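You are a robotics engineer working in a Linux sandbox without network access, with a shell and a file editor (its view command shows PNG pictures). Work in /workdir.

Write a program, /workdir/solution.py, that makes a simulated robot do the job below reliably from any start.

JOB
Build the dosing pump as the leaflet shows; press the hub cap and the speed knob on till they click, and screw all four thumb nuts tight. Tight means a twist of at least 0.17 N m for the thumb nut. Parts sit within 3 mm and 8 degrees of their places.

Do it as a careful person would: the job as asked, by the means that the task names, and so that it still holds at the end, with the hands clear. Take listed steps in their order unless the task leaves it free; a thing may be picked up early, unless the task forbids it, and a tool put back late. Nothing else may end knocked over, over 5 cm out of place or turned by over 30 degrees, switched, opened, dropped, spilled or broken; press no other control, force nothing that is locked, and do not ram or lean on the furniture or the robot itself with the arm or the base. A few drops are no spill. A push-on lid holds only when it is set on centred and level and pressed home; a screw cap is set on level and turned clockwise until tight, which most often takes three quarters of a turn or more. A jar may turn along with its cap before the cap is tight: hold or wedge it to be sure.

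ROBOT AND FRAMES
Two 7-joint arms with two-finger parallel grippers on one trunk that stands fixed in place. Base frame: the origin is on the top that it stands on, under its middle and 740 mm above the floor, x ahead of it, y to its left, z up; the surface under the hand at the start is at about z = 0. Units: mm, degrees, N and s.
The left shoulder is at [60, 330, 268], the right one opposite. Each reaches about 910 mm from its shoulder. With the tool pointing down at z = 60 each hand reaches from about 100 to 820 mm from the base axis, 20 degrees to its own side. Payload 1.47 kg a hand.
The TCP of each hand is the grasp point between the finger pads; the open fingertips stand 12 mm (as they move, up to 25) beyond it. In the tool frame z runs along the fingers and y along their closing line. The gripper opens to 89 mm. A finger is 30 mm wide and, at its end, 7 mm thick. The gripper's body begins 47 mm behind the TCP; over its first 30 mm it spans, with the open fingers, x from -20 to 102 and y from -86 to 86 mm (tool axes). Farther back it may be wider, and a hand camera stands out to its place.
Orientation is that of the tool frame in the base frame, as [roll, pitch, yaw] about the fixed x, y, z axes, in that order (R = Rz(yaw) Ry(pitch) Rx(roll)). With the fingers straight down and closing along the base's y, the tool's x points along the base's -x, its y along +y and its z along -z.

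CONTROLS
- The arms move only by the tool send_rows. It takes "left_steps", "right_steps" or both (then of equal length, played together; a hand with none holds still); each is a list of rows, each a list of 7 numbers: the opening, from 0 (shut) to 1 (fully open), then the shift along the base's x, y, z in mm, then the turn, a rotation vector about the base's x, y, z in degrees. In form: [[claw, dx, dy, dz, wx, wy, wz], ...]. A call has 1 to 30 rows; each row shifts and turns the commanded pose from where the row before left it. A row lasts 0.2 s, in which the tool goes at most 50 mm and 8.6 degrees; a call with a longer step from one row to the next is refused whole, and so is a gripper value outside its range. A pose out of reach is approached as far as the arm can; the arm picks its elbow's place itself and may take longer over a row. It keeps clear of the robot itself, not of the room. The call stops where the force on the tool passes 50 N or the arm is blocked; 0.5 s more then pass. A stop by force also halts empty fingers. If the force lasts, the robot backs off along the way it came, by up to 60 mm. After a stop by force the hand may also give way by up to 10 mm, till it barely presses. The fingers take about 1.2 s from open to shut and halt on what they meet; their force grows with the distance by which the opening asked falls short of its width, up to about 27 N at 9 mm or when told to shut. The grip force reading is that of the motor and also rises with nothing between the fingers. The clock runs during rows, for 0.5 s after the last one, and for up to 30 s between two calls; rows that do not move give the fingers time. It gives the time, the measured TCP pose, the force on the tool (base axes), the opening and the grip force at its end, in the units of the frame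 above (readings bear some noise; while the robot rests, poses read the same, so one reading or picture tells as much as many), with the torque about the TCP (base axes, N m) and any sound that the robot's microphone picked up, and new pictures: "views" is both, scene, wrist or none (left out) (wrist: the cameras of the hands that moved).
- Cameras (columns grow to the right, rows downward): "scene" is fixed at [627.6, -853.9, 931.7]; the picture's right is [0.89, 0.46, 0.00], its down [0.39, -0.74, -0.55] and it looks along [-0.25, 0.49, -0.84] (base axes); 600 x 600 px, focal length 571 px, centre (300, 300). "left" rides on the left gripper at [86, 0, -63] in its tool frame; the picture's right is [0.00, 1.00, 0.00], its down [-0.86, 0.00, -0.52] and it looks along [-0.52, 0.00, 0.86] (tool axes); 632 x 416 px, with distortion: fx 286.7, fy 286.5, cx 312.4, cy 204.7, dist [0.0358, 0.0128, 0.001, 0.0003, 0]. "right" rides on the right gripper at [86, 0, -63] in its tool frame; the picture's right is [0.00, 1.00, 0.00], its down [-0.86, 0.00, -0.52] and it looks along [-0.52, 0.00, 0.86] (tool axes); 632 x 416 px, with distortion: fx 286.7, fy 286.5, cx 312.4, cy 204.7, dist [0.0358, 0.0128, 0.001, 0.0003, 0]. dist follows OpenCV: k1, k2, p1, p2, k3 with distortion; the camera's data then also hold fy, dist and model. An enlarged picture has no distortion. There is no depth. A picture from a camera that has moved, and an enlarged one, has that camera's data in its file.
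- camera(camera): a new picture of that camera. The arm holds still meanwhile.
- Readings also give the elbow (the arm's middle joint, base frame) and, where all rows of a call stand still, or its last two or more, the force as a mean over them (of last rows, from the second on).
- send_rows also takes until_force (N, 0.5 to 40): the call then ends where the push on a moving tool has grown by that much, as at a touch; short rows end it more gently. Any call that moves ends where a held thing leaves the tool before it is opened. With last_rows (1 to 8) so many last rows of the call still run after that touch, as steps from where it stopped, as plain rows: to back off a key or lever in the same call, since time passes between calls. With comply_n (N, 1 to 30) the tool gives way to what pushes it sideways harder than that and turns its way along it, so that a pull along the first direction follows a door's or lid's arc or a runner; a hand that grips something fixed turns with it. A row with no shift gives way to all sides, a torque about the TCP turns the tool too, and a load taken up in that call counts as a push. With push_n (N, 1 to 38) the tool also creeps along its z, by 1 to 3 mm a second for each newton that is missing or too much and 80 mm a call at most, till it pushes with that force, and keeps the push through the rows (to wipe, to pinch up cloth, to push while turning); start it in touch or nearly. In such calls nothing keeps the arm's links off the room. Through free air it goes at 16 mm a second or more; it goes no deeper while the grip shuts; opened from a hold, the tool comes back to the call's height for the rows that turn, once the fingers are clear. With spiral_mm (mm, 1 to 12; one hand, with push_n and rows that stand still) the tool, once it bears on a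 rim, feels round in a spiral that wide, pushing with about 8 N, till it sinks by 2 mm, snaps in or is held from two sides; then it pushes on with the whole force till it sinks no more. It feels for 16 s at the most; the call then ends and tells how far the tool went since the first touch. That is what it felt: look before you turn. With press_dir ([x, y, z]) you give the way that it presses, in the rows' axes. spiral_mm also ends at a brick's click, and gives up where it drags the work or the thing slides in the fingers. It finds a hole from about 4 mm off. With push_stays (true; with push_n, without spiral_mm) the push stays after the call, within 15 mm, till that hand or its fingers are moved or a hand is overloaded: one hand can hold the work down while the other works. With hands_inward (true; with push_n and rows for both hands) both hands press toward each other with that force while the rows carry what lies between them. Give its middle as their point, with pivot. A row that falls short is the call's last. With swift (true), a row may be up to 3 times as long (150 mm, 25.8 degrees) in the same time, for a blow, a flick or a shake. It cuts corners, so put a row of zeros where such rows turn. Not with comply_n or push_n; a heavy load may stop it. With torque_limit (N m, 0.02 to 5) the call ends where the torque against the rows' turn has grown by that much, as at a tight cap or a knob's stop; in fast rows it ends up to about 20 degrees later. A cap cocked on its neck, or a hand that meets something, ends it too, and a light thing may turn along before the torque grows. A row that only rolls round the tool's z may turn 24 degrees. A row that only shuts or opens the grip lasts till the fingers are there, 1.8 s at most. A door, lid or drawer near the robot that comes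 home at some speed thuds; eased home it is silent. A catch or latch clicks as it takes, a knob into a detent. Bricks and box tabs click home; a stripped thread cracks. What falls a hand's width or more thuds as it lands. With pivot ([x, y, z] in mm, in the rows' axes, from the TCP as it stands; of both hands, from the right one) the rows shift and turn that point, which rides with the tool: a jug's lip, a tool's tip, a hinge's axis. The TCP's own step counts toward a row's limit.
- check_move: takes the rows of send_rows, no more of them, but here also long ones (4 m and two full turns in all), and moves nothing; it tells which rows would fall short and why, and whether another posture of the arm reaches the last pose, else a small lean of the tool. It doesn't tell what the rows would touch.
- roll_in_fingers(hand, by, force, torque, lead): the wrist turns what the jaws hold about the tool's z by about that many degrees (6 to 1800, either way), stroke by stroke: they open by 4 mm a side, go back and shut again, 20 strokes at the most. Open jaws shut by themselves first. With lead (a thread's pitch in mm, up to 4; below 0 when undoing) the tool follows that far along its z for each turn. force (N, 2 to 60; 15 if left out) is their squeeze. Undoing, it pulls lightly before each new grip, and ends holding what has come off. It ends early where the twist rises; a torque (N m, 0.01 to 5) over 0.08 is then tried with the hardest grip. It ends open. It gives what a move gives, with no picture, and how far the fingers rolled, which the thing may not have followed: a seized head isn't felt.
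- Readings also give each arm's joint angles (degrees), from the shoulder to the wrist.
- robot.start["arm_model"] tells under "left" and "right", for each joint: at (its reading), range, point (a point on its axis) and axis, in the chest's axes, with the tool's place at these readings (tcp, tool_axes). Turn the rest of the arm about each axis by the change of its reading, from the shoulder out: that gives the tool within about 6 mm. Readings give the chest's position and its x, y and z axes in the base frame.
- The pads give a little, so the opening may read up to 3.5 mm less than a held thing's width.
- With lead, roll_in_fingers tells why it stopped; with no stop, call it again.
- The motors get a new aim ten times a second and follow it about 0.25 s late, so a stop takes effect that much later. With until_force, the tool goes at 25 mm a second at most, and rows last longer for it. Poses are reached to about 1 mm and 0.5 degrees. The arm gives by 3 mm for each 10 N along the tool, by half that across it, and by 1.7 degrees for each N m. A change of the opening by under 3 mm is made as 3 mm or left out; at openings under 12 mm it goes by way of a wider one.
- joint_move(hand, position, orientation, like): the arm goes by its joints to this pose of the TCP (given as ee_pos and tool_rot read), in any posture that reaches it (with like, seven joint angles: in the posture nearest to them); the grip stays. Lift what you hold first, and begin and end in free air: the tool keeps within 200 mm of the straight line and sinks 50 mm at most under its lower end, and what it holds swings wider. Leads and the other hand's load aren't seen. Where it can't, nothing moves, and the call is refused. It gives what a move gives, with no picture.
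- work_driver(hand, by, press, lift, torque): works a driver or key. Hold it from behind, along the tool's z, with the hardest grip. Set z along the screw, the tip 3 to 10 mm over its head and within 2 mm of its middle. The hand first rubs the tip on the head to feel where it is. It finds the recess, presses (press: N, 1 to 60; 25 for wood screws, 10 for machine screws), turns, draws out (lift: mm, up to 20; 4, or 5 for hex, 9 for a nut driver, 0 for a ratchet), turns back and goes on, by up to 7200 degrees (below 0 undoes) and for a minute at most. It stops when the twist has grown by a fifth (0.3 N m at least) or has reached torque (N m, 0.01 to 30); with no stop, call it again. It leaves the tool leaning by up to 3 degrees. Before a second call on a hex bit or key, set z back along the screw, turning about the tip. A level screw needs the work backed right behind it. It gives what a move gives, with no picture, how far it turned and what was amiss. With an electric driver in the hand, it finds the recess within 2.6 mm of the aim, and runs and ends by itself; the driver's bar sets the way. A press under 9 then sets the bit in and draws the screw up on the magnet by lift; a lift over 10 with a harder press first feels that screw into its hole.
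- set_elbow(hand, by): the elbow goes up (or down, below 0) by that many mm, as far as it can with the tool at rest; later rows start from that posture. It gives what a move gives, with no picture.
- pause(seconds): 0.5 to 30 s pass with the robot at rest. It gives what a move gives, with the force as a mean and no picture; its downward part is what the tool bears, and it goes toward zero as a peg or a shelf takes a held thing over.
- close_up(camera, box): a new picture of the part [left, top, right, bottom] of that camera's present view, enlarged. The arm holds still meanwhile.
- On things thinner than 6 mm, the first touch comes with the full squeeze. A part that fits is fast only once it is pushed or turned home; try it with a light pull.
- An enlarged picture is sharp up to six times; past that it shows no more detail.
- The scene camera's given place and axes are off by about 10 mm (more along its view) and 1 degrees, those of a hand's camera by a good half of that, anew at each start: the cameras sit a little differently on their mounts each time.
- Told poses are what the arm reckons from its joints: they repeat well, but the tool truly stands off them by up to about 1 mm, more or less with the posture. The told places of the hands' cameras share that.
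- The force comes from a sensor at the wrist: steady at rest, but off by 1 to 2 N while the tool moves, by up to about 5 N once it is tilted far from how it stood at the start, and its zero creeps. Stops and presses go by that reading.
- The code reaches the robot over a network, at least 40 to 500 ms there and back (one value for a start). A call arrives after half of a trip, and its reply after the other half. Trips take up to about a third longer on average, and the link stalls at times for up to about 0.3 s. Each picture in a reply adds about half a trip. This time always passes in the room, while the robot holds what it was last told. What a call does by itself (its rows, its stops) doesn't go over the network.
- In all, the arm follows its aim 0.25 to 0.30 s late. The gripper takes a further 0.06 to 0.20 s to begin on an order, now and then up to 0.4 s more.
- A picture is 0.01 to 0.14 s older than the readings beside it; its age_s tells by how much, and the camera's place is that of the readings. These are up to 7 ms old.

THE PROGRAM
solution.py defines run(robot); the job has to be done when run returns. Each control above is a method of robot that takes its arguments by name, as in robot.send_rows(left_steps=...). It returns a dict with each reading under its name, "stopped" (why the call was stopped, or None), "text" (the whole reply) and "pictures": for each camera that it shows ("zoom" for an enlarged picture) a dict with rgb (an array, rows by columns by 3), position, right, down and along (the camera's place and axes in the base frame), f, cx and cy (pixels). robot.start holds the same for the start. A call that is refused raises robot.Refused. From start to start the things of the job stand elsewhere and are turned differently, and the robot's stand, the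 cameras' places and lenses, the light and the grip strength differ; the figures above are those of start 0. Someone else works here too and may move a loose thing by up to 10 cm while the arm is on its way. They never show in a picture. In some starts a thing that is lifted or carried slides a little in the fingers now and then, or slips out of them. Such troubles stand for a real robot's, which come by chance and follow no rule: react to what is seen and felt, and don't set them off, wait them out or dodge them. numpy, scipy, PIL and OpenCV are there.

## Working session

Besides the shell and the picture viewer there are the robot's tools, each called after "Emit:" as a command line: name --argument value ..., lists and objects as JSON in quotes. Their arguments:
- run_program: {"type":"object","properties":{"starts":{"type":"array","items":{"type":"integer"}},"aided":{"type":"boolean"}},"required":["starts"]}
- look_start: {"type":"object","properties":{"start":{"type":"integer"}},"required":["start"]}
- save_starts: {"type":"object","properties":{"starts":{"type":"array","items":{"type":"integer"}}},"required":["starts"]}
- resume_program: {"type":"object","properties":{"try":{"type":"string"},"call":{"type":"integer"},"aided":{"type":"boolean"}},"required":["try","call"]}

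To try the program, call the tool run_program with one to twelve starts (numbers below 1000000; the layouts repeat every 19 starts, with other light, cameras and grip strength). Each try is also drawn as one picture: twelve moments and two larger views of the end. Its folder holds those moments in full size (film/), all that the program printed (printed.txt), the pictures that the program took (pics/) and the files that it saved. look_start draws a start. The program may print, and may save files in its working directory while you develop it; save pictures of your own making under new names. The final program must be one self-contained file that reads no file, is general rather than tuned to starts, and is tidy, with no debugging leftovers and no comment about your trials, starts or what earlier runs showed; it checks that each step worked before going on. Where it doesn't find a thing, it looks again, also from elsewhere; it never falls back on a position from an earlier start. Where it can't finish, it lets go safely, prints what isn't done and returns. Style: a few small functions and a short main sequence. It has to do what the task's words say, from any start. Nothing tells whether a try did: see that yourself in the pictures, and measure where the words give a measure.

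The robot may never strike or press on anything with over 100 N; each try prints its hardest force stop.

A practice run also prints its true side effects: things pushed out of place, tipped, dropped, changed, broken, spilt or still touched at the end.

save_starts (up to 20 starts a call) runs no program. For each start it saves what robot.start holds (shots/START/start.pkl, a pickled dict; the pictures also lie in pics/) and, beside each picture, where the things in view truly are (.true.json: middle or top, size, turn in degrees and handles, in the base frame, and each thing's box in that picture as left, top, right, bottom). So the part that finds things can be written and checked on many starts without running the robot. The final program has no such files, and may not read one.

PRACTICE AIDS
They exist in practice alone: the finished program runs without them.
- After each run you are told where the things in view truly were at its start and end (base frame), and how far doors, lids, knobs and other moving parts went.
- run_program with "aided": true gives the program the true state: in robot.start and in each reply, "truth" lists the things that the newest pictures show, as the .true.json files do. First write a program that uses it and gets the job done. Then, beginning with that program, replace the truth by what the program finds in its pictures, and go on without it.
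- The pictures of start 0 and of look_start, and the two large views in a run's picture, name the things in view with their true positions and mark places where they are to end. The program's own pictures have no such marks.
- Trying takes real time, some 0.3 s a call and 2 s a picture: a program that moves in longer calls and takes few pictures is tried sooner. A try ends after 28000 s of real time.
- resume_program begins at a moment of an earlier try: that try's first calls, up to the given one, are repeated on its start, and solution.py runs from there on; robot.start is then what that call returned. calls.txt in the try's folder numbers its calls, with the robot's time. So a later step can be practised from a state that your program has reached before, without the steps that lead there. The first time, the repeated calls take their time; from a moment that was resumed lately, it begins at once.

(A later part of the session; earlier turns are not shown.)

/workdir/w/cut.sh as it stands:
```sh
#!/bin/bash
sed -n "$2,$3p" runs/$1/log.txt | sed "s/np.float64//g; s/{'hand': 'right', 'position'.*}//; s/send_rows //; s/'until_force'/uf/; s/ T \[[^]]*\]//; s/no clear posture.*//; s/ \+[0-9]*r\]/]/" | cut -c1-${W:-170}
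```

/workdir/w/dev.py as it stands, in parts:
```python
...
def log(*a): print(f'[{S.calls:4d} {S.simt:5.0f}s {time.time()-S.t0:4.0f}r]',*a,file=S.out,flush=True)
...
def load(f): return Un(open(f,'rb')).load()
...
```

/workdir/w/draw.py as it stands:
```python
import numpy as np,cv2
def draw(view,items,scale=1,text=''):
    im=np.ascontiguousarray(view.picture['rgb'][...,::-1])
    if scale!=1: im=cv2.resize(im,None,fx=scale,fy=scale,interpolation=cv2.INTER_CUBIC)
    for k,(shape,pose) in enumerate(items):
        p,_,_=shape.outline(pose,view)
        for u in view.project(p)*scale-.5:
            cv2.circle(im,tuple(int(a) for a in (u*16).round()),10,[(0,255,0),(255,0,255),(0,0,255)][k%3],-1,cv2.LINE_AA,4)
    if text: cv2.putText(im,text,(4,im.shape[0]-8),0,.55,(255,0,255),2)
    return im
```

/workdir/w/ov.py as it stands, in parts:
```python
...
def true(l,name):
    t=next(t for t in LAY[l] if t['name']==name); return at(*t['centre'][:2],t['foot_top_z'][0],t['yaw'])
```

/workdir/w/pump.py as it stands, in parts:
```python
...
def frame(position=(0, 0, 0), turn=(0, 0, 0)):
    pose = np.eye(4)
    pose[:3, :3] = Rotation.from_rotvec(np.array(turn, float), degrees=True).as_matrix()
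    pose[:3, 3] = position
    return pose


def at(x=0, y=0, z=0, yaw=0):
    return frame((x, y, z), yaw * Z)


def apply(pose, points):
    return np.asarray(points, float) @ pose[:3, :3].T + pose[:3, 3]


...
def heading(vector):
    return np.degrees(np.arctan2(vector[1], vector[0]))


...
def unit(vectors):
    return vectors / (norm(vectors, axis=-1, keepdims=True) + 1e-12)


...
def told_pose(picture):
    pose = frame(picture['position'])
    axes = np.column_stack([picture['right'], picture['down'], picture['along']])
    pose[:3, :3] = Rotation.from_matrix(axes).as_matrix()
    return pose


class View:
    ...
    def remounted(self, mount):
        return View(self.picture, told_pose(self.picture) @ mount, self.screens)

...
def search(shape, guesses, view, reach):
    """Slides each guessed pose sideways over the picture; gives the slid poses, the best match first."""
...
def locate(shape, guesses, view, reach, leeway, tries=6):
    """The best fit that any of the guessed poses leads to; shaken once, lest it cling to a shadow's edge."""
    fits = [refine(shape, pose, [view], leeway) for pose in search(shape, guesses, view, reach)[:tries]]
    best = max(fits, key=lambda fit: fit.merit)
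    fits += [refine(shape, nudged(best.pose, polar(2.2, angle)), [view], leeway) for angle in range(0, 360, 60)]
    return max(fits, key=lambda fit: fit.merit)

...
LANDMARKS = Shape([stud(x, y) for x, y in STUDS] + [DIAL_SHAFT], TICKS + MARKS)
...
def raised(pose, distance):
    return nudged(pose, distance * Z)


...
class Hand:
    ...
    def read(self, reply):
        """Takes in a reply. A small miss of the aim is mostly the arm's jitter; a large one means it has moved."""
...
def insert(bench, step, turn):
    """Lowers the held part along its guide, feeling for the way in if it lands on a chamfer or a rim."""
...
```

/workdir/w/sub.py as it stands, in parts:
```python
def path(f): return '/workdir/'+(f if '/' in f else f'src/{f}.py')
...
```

```bash
cd /workdir; grep -n "level" src/*.py | grep -v level_grid; cat src/d_survey.py; cat w/sub.py w/mk.py
```

```text
src/b_vision.py:40:        """Where rays from the eye meet the level z."""
src/b_vision.py:84:    """Points on the level of the centre; x runs along the rows, y down the columns."""
src/b_vision.py:91:    """For each pixel the edge's doubled direction, with a length that levels off at 1."""
src/d_survey.py:44:    """A measure of the colours in all views, laid onto the level z, without what the known things cover."""
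src/e_hand.py:38:    """Whether the fingers are nearer to level than to upright."""
src/g_bench.py:17:        self.views, self.balance, self.level = [], np.ones(3), 0
src/g_bench.py:38:        """The level of the table, a board or the pump under a point."""
src/g_bench.py:40:        return points[norm((points - point)[:, :2], axis=1) < 7, 2].max(initial=self.level)
src/h_find.py:7:SLIDE, TUMBLE = [2, 2, 0, 0, 0, 3], [2, 2, 2, 8, 8, 8]  # leeways of things that rest on a known level, or lean
src/h_find.py:51:    bench.hand.mount, motor.pose, bench.level = mount, ways[0], guess[8]
src/h_find.py:66:        bench.boards.append(Thing(board, find_large(board, BOARD, bench.level, bench.views, bench.screens(), 180)))
src/h_find.py:75:    views, level, known = bench.views, bench.level, bench.screens(*bench.boards)
src/h_find.py:78:            yield find_large(kind.shape, kind.face, level + foot, views, known, 360 // len(kind.turns))[:3, 3]
src/h_find.py:82:    for foot, known in ((level, known), (level + DECK, [*bench.screens(motor), (LANDMARKS, motor.pose)])):
src/h_find.py:103:    levels = {round(bench.ground(spot + polar(.8 * shape.radius, angle)), 1) for angle in range(0, 360, 90)}
src/h_find.py:104:    if kind.stand and max(levels) > bench.level + 1:
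src/h_find.py:105:        levels.add(bench.level + kind.stand)
src/h_find.py:106:    feet = [np.append(spot[:2], level) for level in levels]
src/i_handle.py:184:            rest = shape.rested(at(yaw=yaw) @ bench.rest, place + bench.level * Z)
src/i_handle.py:195:    pose = raised(pose, bench.level - shape.foot(pose @ bench.hold))
src/j_build.py:207:            bench.hand.sink(bench.level, 4, 4)

# ---------------------------------------------------------------- finding things in the overview pictures

OVERVIEW_MIDDLE, OVERVIEW_HALF = np.array([350., -335., 0.]), 620


def raised_points(views):
    """Features above the table that two views share, once each is redrawn on a plane that leans like the leaflet."""
    sift, features, points = cv2.SIFT_create(1200, contrastThreshold=.025), [], []
    grid = apply(TABLE @ frame((430, 310, 90), 60 * X), level_grid(0 * Z, 400, 1.2)[125:-165])
    for view in views:
        grey = cv2.cvtColor(view.sample(grid, 1.2), cv2.COLOR_RGB2GRAY).astype(np.uint8)
        keys, looks = sift.detectAndCompute(grey, view.free(grid))
        if keys:
            columns, rows = np.round([key.pt for key in keys]).astype(int).T
            features.append((view.eye, unit(grid[rows, columns] - view.eye), unit(looks)))
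    for (eye, rays, looks), (other_eye, other_rays, other_looks) in itertools.combinations(features, 2):
        baseline, likeness = other_eye - eye, looks @ other_looks.T
        partners = other_rays[likeness.argmax(1)]
        normals = np.cross(rays, partners)
        depths = (np.cross(baseline, partners) * normals).sum(1) / ((normals ** 2).sum(1) + 1e-9)
        meeting = (abs((unit(np.cross(rays, baseline)) * partners).sum(1)) < .025) & (depths > 120)
        points += [point for point in (eye + rays * depths[:, None])[meeting & (likeness.max(1) > .88)] if 15 < point[2] < 265]
    points = np.reshape(points, (-1, 3))
    return points[np.unique((points / (20, 20, 200)).round(), axis=0, return_index=True)[1]]


def find_leaflet(views):
    """The leaflet's pose: the leaning plane that holds the most raised features."""
    points, planes = raised_points(views), []
    for yaw in range(-90, 1):
        along, back, up = apply(at(yaw=-yaw), points).T
        feet = back - up * np.tan(np.radians(30))
        planes += [(along[abs(feet - foot) < 5], yaw, foot) for foot in feet]
    along, yaw, foot = max(planes, key=lambda plane: len(plane[0]), default=((), 0, 0))
    if len(along) < 10:
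        raise Trouble('the leaflet was not found')
    guesses = [at(yaw=yaw) @ at(np.median(along) + shift, foot) for shift in range(-140, 141, 10)]
    return max((refine(LEAFLET, guess, views, [6, 3, 0, 0, 0, 1], 5) for guess in guesses),
               key=lambda fit: fit.share * fit.length).pose


def mosaic(views, known, z, step, measure):
    """A measure of the colours in all views, laid onto the level z, without what the known things cover."""
    grid = level_grid(OVERVIEW_MIDDLE + z * Z, OVERVIEW_HALF, step)
    total, weights = 0, 1e-4
    for view in views:
        weight = (view.free(grid, known) * unit(view.eye - grid)[..., 2] ** 12)[..., None]
        total, weights = total + weight * np.atleast_3d(measure(view.sample(grid, step))), weights + weight
    return (total / weights * on_table(grid)[..., None]).astype(np.float32), grid


def find_large(shape, z, foot, views, known, period=360):
    """The likeliest pose of a large thing, by the edges of its face at the height z over its foot."""
    step = shape.radius / 40
    edges, _ = mosaic(views, known, foot + z, step, edge_field)
    face = shape.sharp & (abs(shape.points[:, 2] - z) < .1)
    matches = []
    for yaw in np.arange(0, period, 3):
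        pose = at(yaw=yaw) @ frame(-shape.middle * (1, 1, 0))
        spans = apply(at(yaw=yaw), shape.spans[face])
        score, shift = correlate(edges, apply(pose, shape.points[face])[:, :2] / step, spans, norm(spans, axis=1), 40)
        matches.append((score, nudged(pose, OVERVIEW_MIDDLE + shift * step + foot * Z)))
    return refine(shape, max(matches, key=lambda match: match[0])[1], views, [4, 4, 0, 0, 0, 3], 4).pose


def peaks(score, grid, least, count):
    """The grid's points with the highest scores, at least 22 mm apart."""
    spots = []
    while score.max() > least and len(spots) < count:
        spots.append(grid.reshape(-1, 3)[score.argmax()])
        score = score * (norm(grid - spots[-1], axis=2) > 22)
    return spots


def painted(colours, paint):
    """1 where white-balanced colours have this paint: a range of hues, or None for something small and dark."""
    hue, saturation, value = cv2.split(cv2.cvtColor(colours.astype(np.float32), cv2.COLOR_RGB2HSV))
    if paint is None:
        surround = cv2.morphologyEx(value, cv2.MORPH_CLOSE, np.ones((31, 31)))
        return ((value < .5 * surround) & (saturation < .35)).astype(np.float32)
    return ((abs(wrap(hue - np.mean(paint))) < np.ptp(paint) / 2) & (saturation > .33) & (value > 25)).astype(np.float32)


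def painted_spots(views, known, z, paint, balance):
    share, grid = mosaic(views, known, z, 2, lambda colours: painted(colours * balance, paint))
    return peaks(cv2.GaussianBlur(share, (0, 0), 3), grid, .15, 12)


def outlined_spots(views, known, z):
    """Places with closed outlines that belong to nothing known, the clearest first."""
    edges, grid = mosaic(views, known, z, 1.3, edge_field)
    edges *= np.maximum(1 - .3 / (norm(edges, axis=2, keepdims=True) + 1e-6), 0)
    all_edges, straight = (cv2.GaussianBlur(part, (0, 0), 6) for part in (norm(edges, axis=2), edges))
    return peaks(all_edges - norm(straight, axis=2), grid, .005, 20)

def path(f): return '/workdir/'+(f if '/' in f else f'src/{f}.py')
def sub(f,a,b):
    f=path(f); s=open(f).read(); assert s.count(a)>=1,(f,a); open(f,'w').write(s.replace(a,b,1))
def between(f,a,b,new):
    f=path(f); s=open(f).read(); i=s.index(a); j=s.index(b,i+1) if b else len(s); open(f,'w').write(s[:i]+new+s[j:])
import sys
src,first,last=sys.argv[1:4]
open('/workdir/solution.py','w').write(f'''import sys; sys.path.insert(0,'/workdir/w')
from dev import *
def run(robot):
    robot=setup(robot)
    def main():
        b,S.calls,S.n=load('/workdir/runs/{src}/cp_{first if first!="0" else "stock"}.pkl'); b.hand.aim=getattr(b.hand,'aim',b.hand.pose); b.hand.read(robot.start)
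        for i,st in list(enumerate(P.STEPS))[{first}:{last}]:
            log('=== STEP',i,st.kind.name); P.mount(b,st); checkpoint(b,i+1)
    guarded(main)
''')
import subprocess; print(subprocess.run(f'grep "CHECKPOINT {first if first!="0" else "stock"} " /workdir/runs/{src}/log.txt',shell=True,capture_output=True,text=True).stdout)
```

```bash
cd /workdir; for d in runs/056_start*; do echo -n "$d "; grep "fit#1[1-5] " $d/log.txt | sed 's/.* d=\[/[/; s/ t=.*//' | tr '\n' ' '; echo; done
cat > /tmp/cal.py <<'E'
import sys,glob,re,pickle,json; sys.path.insert(0,'/workdir/w')
from dev import *
from pump import *
import dev
def solve(views,pose,weight):
    marks = LANDMARKS.points[::len(LANDMARKS.points) // 30]
    ways=[pose]
    for reach, heights in ((25, range(-20, 21, 4)), (8, (-3, 0, 3))):
        guesses = [raised(way, height) for way in ways for height in heights]
        fits = [locate(LANDMARKS, guesses, view, reach, [2, 2, 3, .7, .7, 1]) for view in views]
        seen = [unit(apply(inv(view.pose) @ fit.pose, marks)) for view, fit in zip(views, fits)]
        out=[]
        for w in weight:
            def misfit(guess):
                mount, points = frame(guess[:3], guess[3:6]), apply(at(guess[6],guess[7],guess[8]*w,guess[9]), marks)
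                errors = [(unit(apply(inv(told_pose(view.picture) @ mount), points)) - rays) * 250 * fit.share
                          for view, rays, fit in zip(views, seen, fits)]
                return np.r_[np.ravel(errors), guess[:6] * (.1, .1, .1, 1, 1, 1), guess[8] * .3]
            best = max(fits, key=lambda fit: fit.share).pose
            r = least_squares(misfit, [0] * 6 + [*best[:3, 3], heading(best[:, 0])], loss='soft_l1', f_scale=.3); guess=r.x
            mount, way = frame(guess[:3], guess[3:6]), at(guess[6],guess[7],guess[8]*w,guess[9])
            out.append((guess[:6],apply(way,(30,0,69)),np.sqrt((r.fun[:-7].reshape(5,-1)**2).mean(1))))
        ways=[way]; views = [view.remounted(mount) for view in views]
    return out
for d in sys.argv[1:]:
    L=open(d+'/log.txt').read()
    m=re.search(r'calibrated.*motor \(([-\d.]+),([-\d.]+),[-\d.]+ y([-\d.]+)',L); pose=at(float(m[1]),float(m[2]),0,float(m[3]))
    views=[dev.load(f)[0] for f in sorted(glob.glob(d+'/view*.pkl'))[7:12]]
    st=int(d.split('start')[1])%19
    t=[i for i in json.load(open(f'/workdir/shots/{st}/pics/000_scene.true.json')) if i['name']=='pump motor'][0] if isinstance(json.load(open(f'/workdir/shots/{st}/pics/000_scene.true.json')),list) else None
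    for g,c,res in solve(views,pose,(1,0)): print(d[-3:],g,c,(c-t['centre']) if t else '',res,flush=True)
E
head -c 300 shots/0/pics/000_scene.true.json; echo; (python3 /tmp/cal.py runs/056_start{264,257,251,249,262,265} > /tmp/c1.txt 2>&1 &  python3 /tmp/cal.py runs/056_start{254,256,258,259,260,261} > /tmp/c2.txt 2>&1; wait); cat /tmp/c1.txt /tmp/c2.txt
```

```text
runs/056_start249 [ 0.08 -0.06 -0.04] [ 0.08 -0.12 -0.23] [-0.07 -0.05  0.28] [-0.01 -0.2  -0.02] [ 0.01  0.18 -0.26] 
runs/056_start251 [-0.37  0.18 -0.13] [ 0.37  0.07 -0.  ] [ 0.24 -0.23  0.16] [-0.12  0.08 -0.12] [-0.06 -0.1  -0.21] 
runs/056_start254 [ 0.04 -0.09  0.11] [-0.07  0.16  0.19] [-0.6  -0.02 -0.63] [ 0.26 -0.08  0.06] [-0.13  0.01 -0.  ] 
runs/056_start256 [ 0.02  0.08 -0.15] [ 0.01 -0.01 -0.  ] [-0.33  0.06 -0.35] [0.05 0.05 0.21] [-0.01  0.03  0.07] 
runs/056_start257 [-0.06  0.07 -0.21] [-0.07 -0.11  0.19] [-0.25  0.41 -0.3 ] [ 0.07 -0.11 -0.28] [ 0.06 -0.02  0.08] 
runs/056_start258 [0.14 0.13 0.08] [-0.32 -0.42 -0.16] [-0.1   0.32 -0.23] [ 0.2  -0.21  0.31] [-0.11  0.04 -0.18] 
runs/056_start259 [-0.2   0.14  0.1 ] [0.13 0.03 0.31] [-0.1  -0.09 -0.31] [-0.13 -0.01 -0.05] [-0.06 -0.08 -0.03] 
runs/056_start260 [ 0.06  0.28 -0.39] [-0.14  0.04 -0.02] [-0.09 -0.1  -0.26] [0.36 0.22 0.56] [-0.29 -0.13  0.34] 
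runs/056_start261 [0.13 0.23 0.05] [-0.02 -0.07  0.03] [-0.15 -0.24 -0.34] [-0.06  0.06  0.14] [-0.06 -0.02 -0.04] 
runs/056_start262 [-0.07 -0.01 -0.12] [ 0.22  0.03 -0.36] [ 0.06 -0.12  0.17] [-0.07  0.04 -0.03] [0.04 0.1  0.24] 
runs/056_start264 [ 0.36  0.35 -0.39] [-1.17 -1.39 -1.17] [0.21 0.15 0.07] [0.18 0.04 0.38] [-0.13  0.05  0.03] 
runs/056_start265 [ 0.01  0.03 -0.16] [-0.06 -0.07 -0.05] [-0.11  0.24 -0.05] [ 0.16 -0.06  0.13] [-0.03 -0.06 -0.06] 
{"time_s": 0.0, "things": [{"name": "pump motor", "centre": [307.0, -331.0, 69.0], "size": [190.0, 125.0, 138.0], "yaw": -59.0, "tilt": 0, "foot_top_z": [0.0, 138.0], "box": [251, 224, 323, 345]}, {"name": "thrust washer", "centre": [318.0, -79.0, 22.0], "size": [30.0, 30.0, 4.0], "yaw": -48.0, "til
264 [-4.5   2.    6.81  0.55  0.68 -0.06] [ 340.9  -306.06   71.51]  [0.26 0.73 0.16 0.11 0.08]
264 [-4.8   1.05  9.01  0.58  0.78 -0.15] [ 340.88 -306.1    69.  ]  [0.31 1.06 0.43 0.41 0.11]
257 [-1.23  5.05 -7.17  0.19 -0.06  0.  ] [ 332.12 -303.47   70.06]  [0.04 0.07 0.18 0.08 0.04]
257 [-1.27  5.14 -6.2   0.31 -0.07  0.1 ] [ 332.13 -303.49   69.  ]  [0.07 0.29 0.25 0.1  0.07]
251 [-0.28  1.08  4.48  0.37 -0.18  0.41] [ 260.39 -339.84   70.15]  [0.16 0.18 0.13 0.07 0.03]
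251 [-0.17  0.71  5.46  0.4  -0.21  0.4 ] [ 260.39 -339.87   69.  ]  [0.2  0.37 0.21 0.14 0.06]
249 [-4.77 -1.95  3.82  0.28 -0.68 -0.6 ] [ 280.46 -396.39   69.85]  [0.05 0.05 0.1  0.1  0.14]
249 [-4.61 -2.23  4.56  0.28 -0.74 -0.49] [ 280.48 -396.47   69.  ]  [0.09 0.2  0.29 0.06 0.08]
262 [-4.17  3.61 -1.82 -0.18 -0.01 -0.38] [ 353.92 -284.53   69.75]  [0.05 0.08 0.07 0.04 0.04]
262 [-4.14  3.49 -1.12 -0.14 -0.04 -0.26] [ 353.93 -284.55   69.  ]  [0.07 0.17 0.18 0.08 0.04]
265 [-4.66 -6.84 -2.86 -0.07  0.21 -0.41] [ 336.44 -289.33   69.56]  [0.05 0.04 0.13 0.08 0.03]
265 [-4.65 -6.96 -2.36 -0.05  0.21 -0.4 ] [ 336.45 -289.36   69.  ]  [0.05 0.13 0.18 0.1  0.05]
254 [ 0.56  1.61  4.95  0.25 -0.56  0.  ] [ 387.88 -298.82   69.18]  [0.05 0.04 0.1  0.11 0.08]
254 [ 0.55  1.49  5.11  0.24 -0.55 -0.02] [ 387.88 -298.83   69.  ]  [0.04 0.03 0.12 0.12 0.08]
256 [ 5.66  2.11  4.06 -0.12  0.69  0.67] [ 273.13 -403.09   69.42]  [0.03 0.02 0.06 0.05 0.02]
256 [ 5.65  1.91  4.42 -0.12  0.7   0.61] [ 273.14 -403.12   69.  ]  [0.05 0.09 0.1  0.08 0.03]
258 [-5.24 -1.83 -7.38  0.29  0.28 -0.23] [ 331.95 -303.79   69.38]  [0.08 0.19 0.14 0.12 0.06]
258 [-5.26 -1.87 -7.04  0.31  0.28 -0.22] [ 331.95 -303.81   69.  ]  [0.1  0.22 0.15 0.11 0.05]
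259 [ 0.5   0.27  7.31  0.29 -0.07  0.1 ] [ 279.86 -359.87   69.56]  [0.12 0.1  0.1  0.05 0.05]
259 [ 0.44 -0.16  7.76  0.24 -0.04  0.05] [ 279.85 -359.89   69.  ]  [0.14 0.2  0.07 0.06 0.07]
260 [ 5.09 -4.3  -2.3  -0.4  -0.4  -0.27] [ 321.51 -294.98   69.04]  [0.1  0.06 0.08 0.16 0.17]
260 [ 5.09 -4.3  -2.27 -0.4  -0.4  -0.27] [ 321.51 -294.99   69.  ]  [0.1  0.05 0.07 0.16 0.17]
261 [ 2.19  0.21 -1.67  0.44 -0.1   0.11] [ 321.52 -311.8    69.15]  [0.1  0.03 0.12 0.05 0.04]
261 [ 2.18  0.2  -1.54  0.45 -0.11  0.12] [ 321.52 -311.82   69.  ]  [0.12 0.05 0.11 0.05 0.03]
```

```bash
cd /workdir; sed -i "s/loss='soft_l1', f_scale=.3/loss=w0, f_scale=.2/; s/for w in weight:/for w0,w in weight:/; s/solve(views,pose,(1,0))/solve(views,pose,(('soft_l1',0),('cauchy',0),('cauchy',1)))/" /tmp/cal.py; (python3 /tmp/cal.py runs/056_start{264,257} > /tmp/c1.txt 2>&1 &  python3 /tmp/cal.py runs/056_start{251,249} > /tmp/c2.txt 2>&1; wait); cat /tmp/c1.txt /tmp/c2.txt; sed -n 26,36p runs/056_start264/calls.txt | cut -c1-200; python3 - <<'E'
import sys; sys.path.insert(0,'/workdir/w')
import dev,glob
for f in sorted(glob.glob('/workdir/runs/056_start264/view*.pkl'))[7:12]:
    v,p,w=dev.load(f); print(f[-8:],{k:x for k,x in v.picture.items() if k in('age_s','f','cx','cy')}, (dev.P.inv(p)@dev.P.told_pose(v.picture))[:3,3])
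E
```

```text
264 [-4.79  0.79  9.    0.54  0.77 -0.11] [ 340.87 -306.09   69.  ]  [0.29 1.09 0.4  0.42 0.08]
264 [-2.19  0.31  8.77  0.46 -0.04  0.95] [ 341.09 -306.1    69.  ]  [0.11 1.29 0.36 0.44 0.08]
264 [-3.19  1.93  6.82  0.56  0.28  0.58] [ 341.12 -306.09   71.49]  [0.13 0.92 0.08 0.1  0.09]
257 [-1.25  5.1  -6.18  0.31 -0.08  0.07] [ 332.13 -303.48   69.  ]  [0.05 0.3  0.25 0.1  0.07]
257 [-1.2   5.   -6.14  0.3  -0.08  0.02] [ 332.12 -303.45   69.  ]  [0.03 0.34 0.24 0.11 0.06]
257 [-1.11  5.01 -7.13  0.18 -0.1   0.02] [ 332.13 -303.5    70.05]  [0.04 0.05 0.21 0.06 0.02]
251 [-0.21  0.67  5.44  0.39 -0.21  0.44] [ 260.38 -339.85   69.  ]  [0.18 0.4  0.2  0.15 0.06]
251 [-0.52  0.57  5.41  0.39 -0.12  0.23] [ 260.25 -339.77   69.  ]  [0.08 0.52 0.13 0.19 0.04]
251 [-0.73  0.99  4.4   0.34 -0.06  0.26] [ 260.3  -339.83   70.19]  [0.12 0.24 0.14 0.05 0.02]
249 [-4.65 -2.17  4.55  0.29 -0.72 -0.54] [ 280.49 -396.45   69.  ]  [0.08 0.19 0.3  0.06 0.08]
249 [-4.72 -1.81  4.58  0.37 -0.68 -0.68] [ 280.48 -396.44   69.  ]  [0.1  0.15 0.34 0.05 0.06]
249 [-4.77 -2.17  3.8   0.24 -0.67 -0.66] [ 280.46 -396.43   69.82]  [0.03 0.05 0.09 0.07 0.19]
26 35.5 s send_rows
27 36.6 s send_rows
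28 36.8 s close_up
29 37.3 s check_move
30 39.9 s send_rows
31 41.5 s set_elbow
32 41.7 s close_up
33 42.2 s check_move
34 45.8 s send_rows
35 47.4 s set_elbow
36 47.6 s close_up
0028.pkl {'f': 448.9, 'cx': 316.6, 'cy': 292.6, 'age_s': 0.029} [ 85.91  -0.47 -63.3 ]
0032.pkl {'f': 448.9, 'cx': 315.1, 'cy': 292.6, 'age_s': 0.025} [ 86.6   -0.31 -63.36]
0036.pkl {'f': 448.9, 'cx': 313.5, 'cy': 292.6, 'age_s': 0.046} [ 86.13  -0.16 -63.3 ]
0040.pkl {'f': 448.9, 'cx': 316.6, 'cy': 292.6, 'age_s': 0.042} [ 86.52   0.42 -63.32]
0043.pkl {'f': 447.3, 'cx': 315.8, 'cy': 293.0, 'age_s': 0.037} [ 86.01   0.6  -63.65]
```

```bash
cd /workdir; for d in runs/056_start*; do echo "$d push=$(grep -c "'push_n': [58]}" $d/log.txt) spiral=$(grep -c spiral $d/log.txt) aims=$(grep -c '] aim ' $d/log.txt)  holdy: $(grep '] hold' $d/log.txt | sed 's/.*hold \[//; s/\].*//' | awk '{s+=$2;n++}END{printf "%.2f",s/n}') axis: $(grep '] hold' $d/log.txt | sed 's/.*axis \[//; s/\].*//' | awk '{a[NR]=$1;b[NR]=$2;s+=$1;t+=$2;n++}END{printf "%.2f %.2f",s/n,t/n}')"; done; grep -n "Trying" runs/056_start*/log.txt | cut -c1-150
```

```text
runs/056_start249 push=4 spiral=0 aims=19  holdy: 1.92 axis: -1.45 0.12
runs/056_start251 push=4 spiral=0 aims=19  holdy: -2.13 axis: -2.26 -0.12
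runs/056_start254 push=11 spiral=0 aims=20  holdy: -1.38 axis: -0.53 0.05
runs/056_start256 push=5 spiral=0 aims=19  holdy: 0.99 axis: 7.18 0.08
runs/056_start257 push=0 spiral=0 aims=19  holdy: -2.08 axis: 1.42 0.00
runs/056_start258 push=5 spiral=0 aims=19  holdy: 1.03 axis: 3.48 2.22
runs/056_start259 push=2 spiral=0 aims=19  holdy: 1.30 axis: 7.79 2.33
runs/056_start260 push=0 spiral=0 aims=19  holdy: -1.41 axis: 1.63 0.00
runs/056_start261 push=23 spiral=0 aims=21  holdy: -1.53 axis: -0.88 0.02
runs/056_start262 push=2 spiral=0 aims=19  holdy: -1.84 axis: 4.56 -0.04
runs/056_start264 push=0 spiral=0 aims=0  holdy: 0.06 axis: 52.42 2.11
runs/056_start265 push=5 spiral=0 aims=19  holdy: 1.94 axis: 4.60 -0.04
runs/056_start251/log.txt:222:Trying again, since the part has slipped out of the fingers.
runs/056_start251/log.txt:237:Trying again, since the thrust washer was not gripped.
runs/056_start251/log.txt:252:Trying again, since the part has slipped out of the fingers.
runs/056_start251/log.txt:480:Trying again, since the part has slipped out of the fingers.
runs/056_start256/log.txt:474:Trying again, since the outlet fitting is not where it was.
runs/056_start256/log.txt:683:Trying again, since the arm fell short.
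runs/056_start256/log.txt:694:Trying again, since the arm fell short.
runs/056_start256/log.txt:743:Trying again, since the part has slipped out of the fingers.
runs/056_start259/log.txt:200:Trying again, since the part has slipped out of the fingers.
runs/056_start259/log.txt:214:Trying again, since the part has slipped out of the fingers.
runs/056_start259/log.txt:272:Trying again, since the part has slipped out of the fingers.
runs/056_start259/log.txt:384:Trying again, since the part has slipped out of the fingers.
runs/056_start259/log.txt:397:Trying again, since the roller pin was not gripped.
runs/056_start260/log.txt:1062:Trying again, since the track housing is not where it was.
runs/056_start261/log.txt:431:Trying again, since the hub cap was not gripped.
runs/056_start261/log.txt:679:Trying again, since the part has slipped out of the fingers.
runs/056_start264/log.txt:189:Trying again, since the part has slipped out of the fingers.
runs/056_start264/log.txt:203:Trying again, since the thrust washer was not gripped.
runs/056_start264/log.txt:218:Trying again, since the thrust washer was not gripped.
runs/056_start264/log.txt:457:Trying again, since the thrust washer was not gripped.
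runs/056_start264/log.txt:483:Trying again, since the thrust washer was not gripped.
```

```bash
cd /workdir; grep -n "fell short" -B14 runs/056_start256/log.txt | sed "s/np.float64//g; s/ T \[[^]]*\]//; s/head pan[^|]*|//" | cut -c1-250
```

```text
669-[ 698  1370s 2378r] aim (224.7,-466.8,152.8 roll168 tilt-0.2 wr215)
670-[ 700  1374s 2381r]   send_rows n=8 {'until_force': 6} [ 224.8 -467.2  163.4] w 24.9 F [0.4 0.2 0.2] head pan, tilt: [-28.8, 56.4]
671-[ 700  1374s 2381r]   feel left 0.6 off goal [ 0.12 -0.41 10.56] [-0.    0.12  0.14]
672-[ 701  1376s 2385r]   send_rows n=4 {'until_force': 6} [ 225.  -467.3  159. ] w 24.9 F [0.3 0.6 0.8]  stopped in row 4 TOUCH
673-[ 701  1376s 2385r]   feel left 2.9 off goal [ 0.32 -0.51  6.16] [-0.    0.09  0.1 ]
674-[ 704  1378s 2388r]   fit#231 NUT (224.6,-467.6,129.7 y23.4 l0.2) d=[ 0.38 -0.39  0.22] t=[0.19 0.1  0.07] share=0.61 spread=0.60 len=209
675-[ 708  1381s 2389r]   travel -> (224.8,-467.2,191.2 roll160 tilt0.2 wr213) [-36. -56.  -3. 165.  -3.  71.  23.]
676-[ 709  1381s 2390r]   fit#232 LANDMARKS (245.7,-414.5,0.1 y23.3 l0.0) d=[ 0.55  0.19 -0.1 ] t=[ 0.    0.   -0.01] share=0.67 spread=0.66 len=222
677-[ 710  1381s 2391r]   fit#233 NUT (224.9,-467.6,129.6 y23.4 l0.2) d=[-0.24 -0.22  0.01] t=[-0.  0. -0.] share=0.75 spread=0.72 len=195
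678-[ 711  1383s 2392r]   send_rows n=7 {'until_force': 6} [ 225.5 -467.5  160.7] w 30.8 F [0.5 0.5 0.6] head pan, tilt: [-28.8, 56.4]
679-[ 711  1383s 2392r]   feel left 0.4 off goal [ 0.82 -0.71  7.86] [-0.12 -0.19  0.1 ]
680-[ 712  1448s 2488r]   roll_in_fingers n=0 {'hand': 'right', 'by': 1800, 'force': 20, 'torque': 0.24, 'lead': 1} [ 225.3 -467.3  156.6] w 35.5 F [0.4 0.4 0.4] J [-97. -79.  49. 165.  48.  90. 175.]  fingers rolled: 1100.0 | strokes: 7
681-[ 713  1451s 2495r]   roll_in_fingers n=0 {'hand': 'right', 'by': 1800, 'force': 20, 'torque': 0.24, 'lead': 1} [ 225.3 -467.3  156.6] w 23.2 F [0.4 0.3 0.5] J [-97. -79.  49. 165.  48.  90. 175.]  fingers rolled: 0.0 | strokes: 0 | stopped: the 
682-[ 715  1454s 2498r]   send_rows n=11 {} [ 224.3 -468.6  157.9] w 33.6 F [0.5 0.1 0.4] OOR: row 4 (row 4: joint 2, 7 at its end (1 is at the shoulder); short by 1.0 mm and 7.0 degrees) | head pan, tilt: [-28.8, 56.4]
683:Trying again, since the arm fell short.
684-[ 719  1459s 2501r]   send_rows n=14 {} [ 272.3 -500.   336.2] w 33.6 F [0.4 0.4 0.5] OOR: row 4 (row 4: joint 1, 7 at its end (1 is at the shoulder); short by 14.0 mm and 6.0 degrees) | head pan, tilt: [-28.8, 56.4]
685-[ 720  1463s 2503r]   joint_move n=0 {'hand': 'right', 'position': [426.18253868069496, -608.4068037339629, 340.0], 'orientation': [180.0, 1.2722218725854067e-14, -37.24555136906285], 'like': [-37.24555136906285, -4, 0, 103, 0, 81, 0]} [ 426.6 -6
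686-[ 724  1467s 2506r]   travel -> (224.6,-466.9,190.4 roll160 tilt-0.1 wr215) [-41. -55.   1. 165.   1.  70.  20.]
687-[ 725  1467s 2507r]   fit#234 LANDMARKS (245.3,-414.5,0.3 y23.4 l0.0) d=[-0.41 -0.04  0.22] t=[0.   0.   0.07] share=0.66 spread=0.65 len=216
688-[ 726  1467s 2508r]   fit#235 NUT (225.4,-469.3,129.8 y23.5 l0.2) d=[ 0.58 -1.77 -0.09] t=[-0.   -0.    0.01] share=0.52 spread=0.51 len=195
689-[ 727  1469s 2509r]   send_rows n=6 {'until_force': 6} [ 224.8 -467.3  160. ] w 30.4 F [0.6 0.1 0.7] head pan, tilt: [-28.8, 56.4]
690-[ 727  1469s 2509r]   feel left 0.6 off goal [ 0.12 -0.51  7.16] [0.17 0.1  0.  ]
691-[ 728  1535s 2629r]   roll_in_fingers n=0 {'hand': 'right', 'by': 1800, 'force': 20, 'torque': 0.24, 'lead': 1} [ 224.5 -468.2  157.2] w 37.6 F [0.9 0.  0.3] J [-97. -80.  49. 165.  48.  90. 175.]  fingers rolled: 1100.0 | strokes: 7
692-[ 729  1538s 2635r]   roll_in_fingers n=0 {'hand': 'right', 'by': 1800, 'force': 20, 'torque': 0.24, 'lead': 1} [ 225.2 -468.1  157.2] w 23.2 F [ 1.1 -0.1  0.6] J [-97. -80.  49. 165.  49.  89. 175.]  fingers rolled: 0.0 | strokes: 0 | stopped: t
693-[ 731  1540s 2637r]   send_rows n=11 {} [ 224.8 -469.   158.5] w 33.6 F [0.8 0.2 0.5] OOR: row 3 (row 3: joint 2, 7 at its end (1 is at the shoulder); short by 1.0 mm and 3.0 degrees) | head pan, tilt: [-28.8, 56.4]
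694:Trying again, since the arm fell short.
```

```bash
cd /workdir; sed -n 695,712p runs/056_start256/log.txt | sed "s/np.float64//g; s/ T \[[^]]*\]//; s/head pan[^|]*|//" | cut -c1-330; echo; grep -h "roll_in_fingers" runs/056_start*/log.txt | sed "s/np.float64//g; s/.*lead': 1}//; s/ T \[[^]]*\]//; s/ F \[[^]]*\]//; s/head pan[^|]*|//" | grep -v "rolled: 1800" | cut -c1-260 | head -70
```

```text
[ 735  1546s 2640r]   send_rows n=14 {} [ 273.5 -500.1  336.1] w 33.6 F [1.  0.2 0.4] OOR: row 4 (row 4: joint 1, 7 at its end (1 is at the shoulder); short by 12.0 mm and 5.0 degrees) | head pan, tilt: [-28.8, 56.4]
[ 736  1550s 2642r]   joint_move n=0 {'hand': 'right', 'position': [429.3124576615289, -604.2413328001478, 340.0], 'orientation': [180.0, 1.2722218725854067e-14, -36.59656978876452], 'like': [-36.596569788764526, -4, 0, 103, 0, 81, 0]} [ 429.9 -603.7  340.5] w 33.6 F [0.9 0.3 0.5] J [-40.  -4.   3. 103.   0.  81.  -0.] head pan,
[ 740  1554s 2645r]   travel -> (224.4,-467.4,190.3 roll160 tilt0.0 wr215) [-40. -55.   1. 165.   0.  70.  20.]
[ 741  1554s 2646r]   fit#236 LANDMARKS (245.4,-414.6,0.2 y23.4 l0.0) d=[ 0.17 -0.07 -0.11] t=[ 0.  0. -0.] share=0.65 spread=0.63 len=216
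[ 742  1554s 2646r]   fit#237 NUT (224.9,-468.0,129.7 y23.5 l0.2) d=[-0.1  -0.41  0.  ] t=[ 0. -0. -0.] share=0.20 spread=0.18 len=193
[ 743  1556s 2648r]   send_rows n=6 {'until_force': 6} [ 224.5 -467.4  160.5] w 30.4 F [0.9 0.  0.6] head pan, tilt: [-28.8, 56.4]
[ 743  1556s 2648r]   feel left 0.6 off goal [-0.18 -0.61  7.66] [-0.1   0.17  0.  ]
[ 744  1569s 2674r]   roll_in_fingers n=0 {'hand': 'right', 'by': 1800, 'force': 20, 'torque': 0.24, 'lead': 1} [ 225.1 -467.5  160.4] w 37.6 F [1.  0.  0.6] J [-46. -54.   6. 169.   5.  65.  40.]  fingers rolled: 20.0 | strokes: 2 | stopped: the twist at the wrist rose to the torque asked for
[ 746  1571s 2676r]   fit#238 NUT (224.6,-467.7,123.7 y23.5 l0.2) d=[-0.34 -0.13  0.53] t=[-0.01 -0.14 -0.02] share=0.71 spread=0.69 len=211
[ 749  1576s 2678r]   joint_move n=0 {'hand': 'right', 'position': [413.33031414424045, -624.5465822357006, 340.0], 'orientation': [180.0, 1.2722218725854067e-14, -39.815585057148425], 'like': [-39.81558505714845, -4, 0, 103, 0, 81, 0]} [ 413.6 -624.4  340. ] w 37.6 F [1.  0.1 0.7] J [-37.  -4.  -3. 103.  -0.  81.   0.] head pan
[ 749  1576s 2678r] CHECKPOINT 16 call 749
[ 749  1576s 2678r] === STEP 16 thumb nut
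[ 752  1577s 2681r] direct thumb nut (439.4,-237.5,0.4 y-0.4 l0.0) ('pick', '(439.4,-237.5,30.4 roll181 tilt-0.0 wr390)', 'turn', 135)
[ 756  1584s 2686r]   set_elbow n=0 {'hand': 'right', 'by': 200} [ 439.3 -237.4   90.1] w 31.5 F [0.9 0.  0.4] J [-12.  -2.  26. 144.   2.  37.  -2.] OOR: row 1 | head pan, tilt: [-28.8, 56.4]
[ 756  1584s 2686r]   travel -> (439.3,-237.4,90.1 roll181 tilt0.3 wr389) [-12.  -2.  26. 144.   2.  37.  -2.]
[ 757  1584s 2687r]   fit#239 NUT (439.3,-237.9,0.4 y-165.3 l0.0) d=[-0.08 -0.41  0.  ] t=[0.   0.   0.07] share=0.79 spread=0.77 len=210
[ 759  1588s 2690r]   send_rows n=12 {'until_force': 6} [ 438.7 -237.9   29.6] w 31.5 F [1.  0.1 0.7] head pan, tilt: [-28.8, 56.4]
[ 759  1588s 2690r]   feel left 1.0 off goal [-0.58  0.05 -0.79] [-0.22  0.05  0.1 ]

 [ 302.6 -431.5  157.4] w 35.2 J [-77. -59.  50. 159.  44.  73. 176.] fingers rolled: 1150.0 | strokes: 7
 [ 303.3 -431.7  155.1] w 35.2 J [-78. -60.  52. 159.  45.  74. 175.] fingers rolled: 900.0 | strokes: 6
 [ 302.6 -430.8  154.5] w 35.6 J [-55. -44.  32. 162.  25.  60. 106.] fingers rolled: 145.0 | strokes: 3 | stopped: the twist at the wrist rose to the torque asked for
 [ 301.1 -317.6  157.7] w 37.2 J [-38. -56.  40. 163.  34.  69. 164.] fingers rolled: 1060.0 | strokes: 7
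 [ 300.  -318.2  155.3] w 35.2 J [-36. -54.  38. 164.  33.  68. 165.] fingers rolled: 900.0 | strokes: 6
 [ 300.3 -318.2  155.2] w 35.6 J [  0. -44.   3. 166.   2.  59.  21.] fingers rolled: 245.0 | strokes: 4 | stopped: the twist at the wrist rose to the torque asked for
 [ 357.5 -373.6  157.8] w 37.6 J [-67. -50.  54. 154.  43.  68. 176.] fingers rolled: 1090.0 | strokes: 7
 [ 357.8 -373.8  154.7] w 35.6 J [-68. -51.  56. 154.  45.  67. 175.] fingers rolled: 900.0 | strokes: 6
 [ 357.5 -373.5  154.5] w 35.6 J [-26. -31.  18. 157.  12.  52.  30.] fingers rolled: 172.0 | strokes: 4 | stopped: the twist at the wrist rose to the torque asked for
 [ 244.5 -376.1  158.1] w 37.2 J [-37. -67.  23. 172.  22.  74.  92.] fingers rolled: 950.0 | strokes: 6
 [ 244.6 -375.4  155.3] w 35.6 J [-43. -69.  30. 172.  28.  76. 127.] fingers rolled: 940.0 | strokes: 6
 [ 244.5 -375.7  153.9] w 35.6 J [-19. -62.   7. 173.   6.  69.  47.] fingers rolled: 306.0 | strokes: 4 | stopped: the twist at the wrist rose to the torque asked for
 [ 245.6 -302.3  160.2] w 35.1 J [-25. -70.  32. 170.  30.  79. 120.] fingers rolled: 1040.0 | strokes: 7
 [ 246.2 -302.   156.7] w 35.1 J [-24. -71.  31. 171.  31.  78. 121.] fingers rolled: 900.0 | strokes: 6
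 [ 246.  -301.6  155.7] w 35.6 J [ 12. -63.  -5. 173.  -4.  70. -10.] fingers rolled: 244.0 | strokes: 4 | stopped: the twist at the wrist rose to the torque asked for
 [ 226.4 -412.7  158.5] w 37.3 J [-53. -68.  26. 171.  24.  76. 132.] fingers rolled: 1020.0 | strokes: 7
 [ 226.6 -412.   155.9] w 35.1 J [-53. -67.  27. 171.  25.  76. 133.] fingers rolled: 900.0 | strokes: 6
 [ 226.7 -412.9  154.2] w 35.6 J [-23. -62.  -3. 173.  -3.  70.  26.] fingers rolled: 269.0 | strokes: 4 | stopped: the twist at the wrist rose to the torque asked for
 [ 180.7 -347.5  161.8] w 24.3 J [-18. -91.   8. 178.   8.  93. -18.] fingers rolled: 0.0 | strokes: 0 | stopped: the wrist has no room to roll
 [ 291.5 -367.   158.5] w 86.7 J [ -2. -46.  -7. 166.  -6.  61.   7.] fingers rolled: 716.0 | strokes: 5
 [ 291.7 -367.5  155.8] w 37.5 J [-71. -76.  53. 161.  51.  88. 176.] fingers rolled: 1120.0 | strokes: 7
 [ 291.9 -367.6  154.7] w 35.6 J [-51. -57.  40. 164.  35.  71. 126.] fingers rolled: 321.0 | strokes: 4 | stopped: the twist at the wrist rose to the torque asked for
 [ 353.7 -322.7  157.3] w 37.2 J [-51. -46.  49. 155.  38.  64. 175.] fingers rolled: 1120.0 | strokes: 7
 [ 354.2 -322.7  153.2] w 35.1 J [-50. -46.  49. 156.  38.  63. 176.] fingers rolled: 900.0 | strokes: 6
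 [ 354.1 -322.1  152.6] w 35.6 J [-38. -38.  39. 157.  28.  57. 136.] fingers rolled: 147.0 | strokes: 3 | stopped: the twist at the wrist rose to the torque asked for
 [ 466.3 -313.9  156.9] w 36.4 J [ -8.  -7.  10. 137.   2.  49. 156.] fingers rolled: 1070.0 | strokes: 7
 [ 466.7 -313.7  153.7] w 35.1 J [ -8.  -6.  11. 137.   1.  49. 158.] fingers rolled: 900.0 | strokes: 6
 [ 467.1 -313.4  152.6] w 35.6 J [  2.  -6.   0. 137.  -0.  49. -23.] fingers rolled: 220.0 | strokes: 4 | stopped: the twist at the wrist rose to the torque asked for
 [ 413.9 -374.8  157. ] w 37.7 J [-63. -28.  54. 145.  28.  55. 175.] fingers rolled: 1120.0 | strokes: 7
 [ 414.  -374.6  153.7] w 35.1 J [-64. -28.  55. 146.  29.  55. 175.] fingers rolled: 900.0 | strokes: 6
 [ 414.1 -374.7  152.7] w 35.1 J [-52. -22.  44. 146.  20.  51. 136.] fingers rolled: 147.0 | strokes: 3 | stopped: the twist at the wrist rose to the torque asked for
 [ 405.1 -261.5  156.7] w 35.1 J [-55. -38.  62. 145.  39.  62. 175.] fingers rolled: 1140.0 | strokes: 7
 [ 406.3 -262.2  152.8] w 35.6 J [-55. -38.  62. 145.  40.  60. 175.] fingers rolled: 900.0 | strokes: 6
 [ 405.5 -262.2  153.4] w 35.6 J [-33. -24.  43. 147.  22.  52. 110.] fingers rolled: 147.0 | strokes: 3 | stopped: the twist at the wrist rose to the torque asked for
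 [ 266.9 -362.2  157.5] w 38.0 J [-44. -65.  34. 168.  32.  74. 154.]  fingers rolled: 1120.0 | strokes: 7
 [ 267.2 -362.   154.3] w 37.6 J [-43. -63.  34. 168.  31.  73. 154.]  fingers rolled: 900.0 | strokes: 6
 [ 266.8 -362.1  153.4] w 35.5 J [-33. -58.  25. 169.  22.  68. 118.]  fingers rolled: 145.0 | strokes: 3 | stopped: the twist at the wrist rose to the torque asked for
 [ 225.3 -467.3  156.6] w 35.5 J [-97. -79.  49. 165.  48.  90. 175.]  fingers rolled: 1100.0 | strokes: 7
 [ 225.3 -467.3  156.6] w 23.2 J [-97. -79.  49. 165.  48.  90. 175.]  fingers rolled: 0.0 | strokes: 0 | stopped: the wrist has no room to roll
 [ 224.5 -468.2  157.2] w 37.6 J [-97. -80.  49. 165.  48.  90. 175.]  fingers rolled: 1100.0 | strokes: 7
 [ 225.2 -468.1  157.2] w 23.2 J [-97. -80.  49. 165.  49.  89. 175.]  fingers rolled: 0.0 | strokes: 0 | stopped: the wrist has no room to roll
 [ 225.1 -467.5  160.4] w 37.6 J [-46. -54.   6. 169.   5.  65.  40.]  fingers rolled: 20.0 | strokes: 2 | stopped: the twist at the wrist rose to the torque asked for
 [ 194.3 -394.1  158.8] w 35.5 J [-38. -81.  13. 177.  13.  84.  48.]  fingers rolled: 910.0 | strokes: 6
 [ 194.1 -393.7  155.6] w 35.5 J [-43. -81.  18. 176.  17.  84.  75.]  fingers rolled: 930.0 | strokes: 6
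 [ 193.7 -393.7  154.6] w 35.5 J [-30. -78.   5. 177.   5.  82.  37.]  fingers rolled: 331.0 | strokes: 4 | stopped: the twist at the wrist rose to the torque asked for
 [ 298.7 -435.8  157.5] w 36.5 J [-88. -73.  56. 158.  53.  85. 175.]  fingers rolled: 1130.0 | strokes: 7
 [ 298.8 -436.1  155.4] w 35.5 J [-77. -60.  51. 160.  44.  73. 175.]  fingers rolled: 890.0 | strokes: 6
 [ 298.7 -435.9  155.2] w 35.5 J [-64. -50.  40. 161.  33.  64. 134.]  fingers rolled: 145.0 | strokes: 3 | stopped: the twist at the wrist rose to the torque asked for
 [ 367.  -282.4  157.8] w 38.0 J [-43. -41.  50. 153.  35.  61. 175.] fingers rolled: 1110.0 | strokes: 7
 [ 366.6 -282.5  154.1] w 37.7 J [-44. -41.  51. 153.  36.  61. 176.] fingers rolled: 900.0 | strokes: 6
 [ 367.2 -282.9  153.4] w 37.1 J [-28. -32.  37. 154.  23.  55. 117.] fingers rolled: 133.0 | strokes: 3 | stopped: the twist at the wrist rose to the torque asked for
 [ 254.  -283.2  157.9] w 37.7 J [-24. -69.  35. 169.  34.  78. 134.] fingers rolled: 1020.0 | strokes: 7
 [ 254.7 -282.7  154.2] w 37.7 J [-23. -68.  36. 170.  34.  77. 135.] fingers rolled: 900.0 | strokes: 6
 [ 254.4 -283.1  153.1] w 37.7 J [ 11. -58.   2. 172.   3.  66.  11.] fingers rolled: 257.0 | strokes: 4 | stopped: the twist at the wrist rose to the torque asked for
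 [ 310.1 -226.3  158.5] w 37.7 J [-22. -48.  43. 159.  34.  65. 169.] fingers rolled: 1090.0 | strokes: 7
 [ 310.9 -226.4  154.5] w 37.1 J [-22. -48.  43. 159.  35.  64. 170.] fingers rolled: 900.0 | strokes: 6
 [ 310.  -226.1  153.9] w 35.7 J [ 16. -36.   6. 161.   5.  55.   5.] fingers rolled: 220.0 | strokes: 4 | stopped: the twist at the wrist rose to the torque asked for
 [ 310.1 -339.   158.3] w 36.5 J [ -0. -41.  -1. 164.  -2.  58. -24.] fingers rolled: 711.0 | strokes: 5
 [ 309.9 -339.   154.6] w 35.1 J [-56. -62.  50. 160.  44.  76. 175.] fingers rolled: 1140.0 | strokes: 7
 [ 310.2 -339.   153.1] w 35.7 J [-38. -49.  35. 163.  29.  64. 125.] fingers rolled: 323.0 | strokes: 4 | stopped: the twist at the wrist rose to the torque asked for
 [ 367.2 -282.9  158.3] w 37.6 J [-44. -41.  50. 152.  35.  61. 175.]  fingers rolled: 1110.0 | strokes: 7
 [ 367.  -282.8  155.7] w 37.1 J [-44. -40.  51. 152.  35.  61. 176.]  fingers rolled: 900.0 | strokes: 6
 [ 367.6 -282.8  154.5] w 35.5 J [-27. -31.  35. 154.  22.  55. 119.]  fingers rolled: 146.0 | strokes: 3 | stopped: the twist at the wrist rose to the torque asked for
 [ 254.2 -282.9  157. ] w 38.1 J [-22. -69.  34. 170.  33.  77. 129.]  fingers rolled: 1060.0 | strokes: 7
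 [ 254.1 -282.5  155.6] w 37.6 J [-23. -71.  36. 170.  35.  78. 138.]  fingers rolled: 910.0 | strokes: 6
 [ 254.2 -282.8  153.9] w 35.5 J [ 15. -60.  -1. 172.  -2.  66.  -3.]  fingers rolled: 220.0 | strokes: 4 | stopped: the twist at the wrist rose to the torque asked for
 [ 310.8 -226.   157.5] w 35.2 J [-22. -49.  44. 159.  34.  65. 170.]  fingers rolled: 1090.0 | strokes: 7
 [ 310.4 -225.9  155.4] w 35.2 J [-23. -48.  44. 158.  34.  65. 170.]  fingers rolled: 900.0 | strokes: 6
 [ 310.8 -225.8  154.4] w 35.5 J [ 10. -36.  13. 161.   8.  55.  33.]  fingers rolled: 183.0 | strokes: 4 | stopped: the twist at the wrist rose to the torque asked for
 [ 310.2 -339.5  158.7] w 37.6 J [-67. -76.  55. 159.  53.  88. 176.]  fingers rolled: 781.0 | strokes: 5
```

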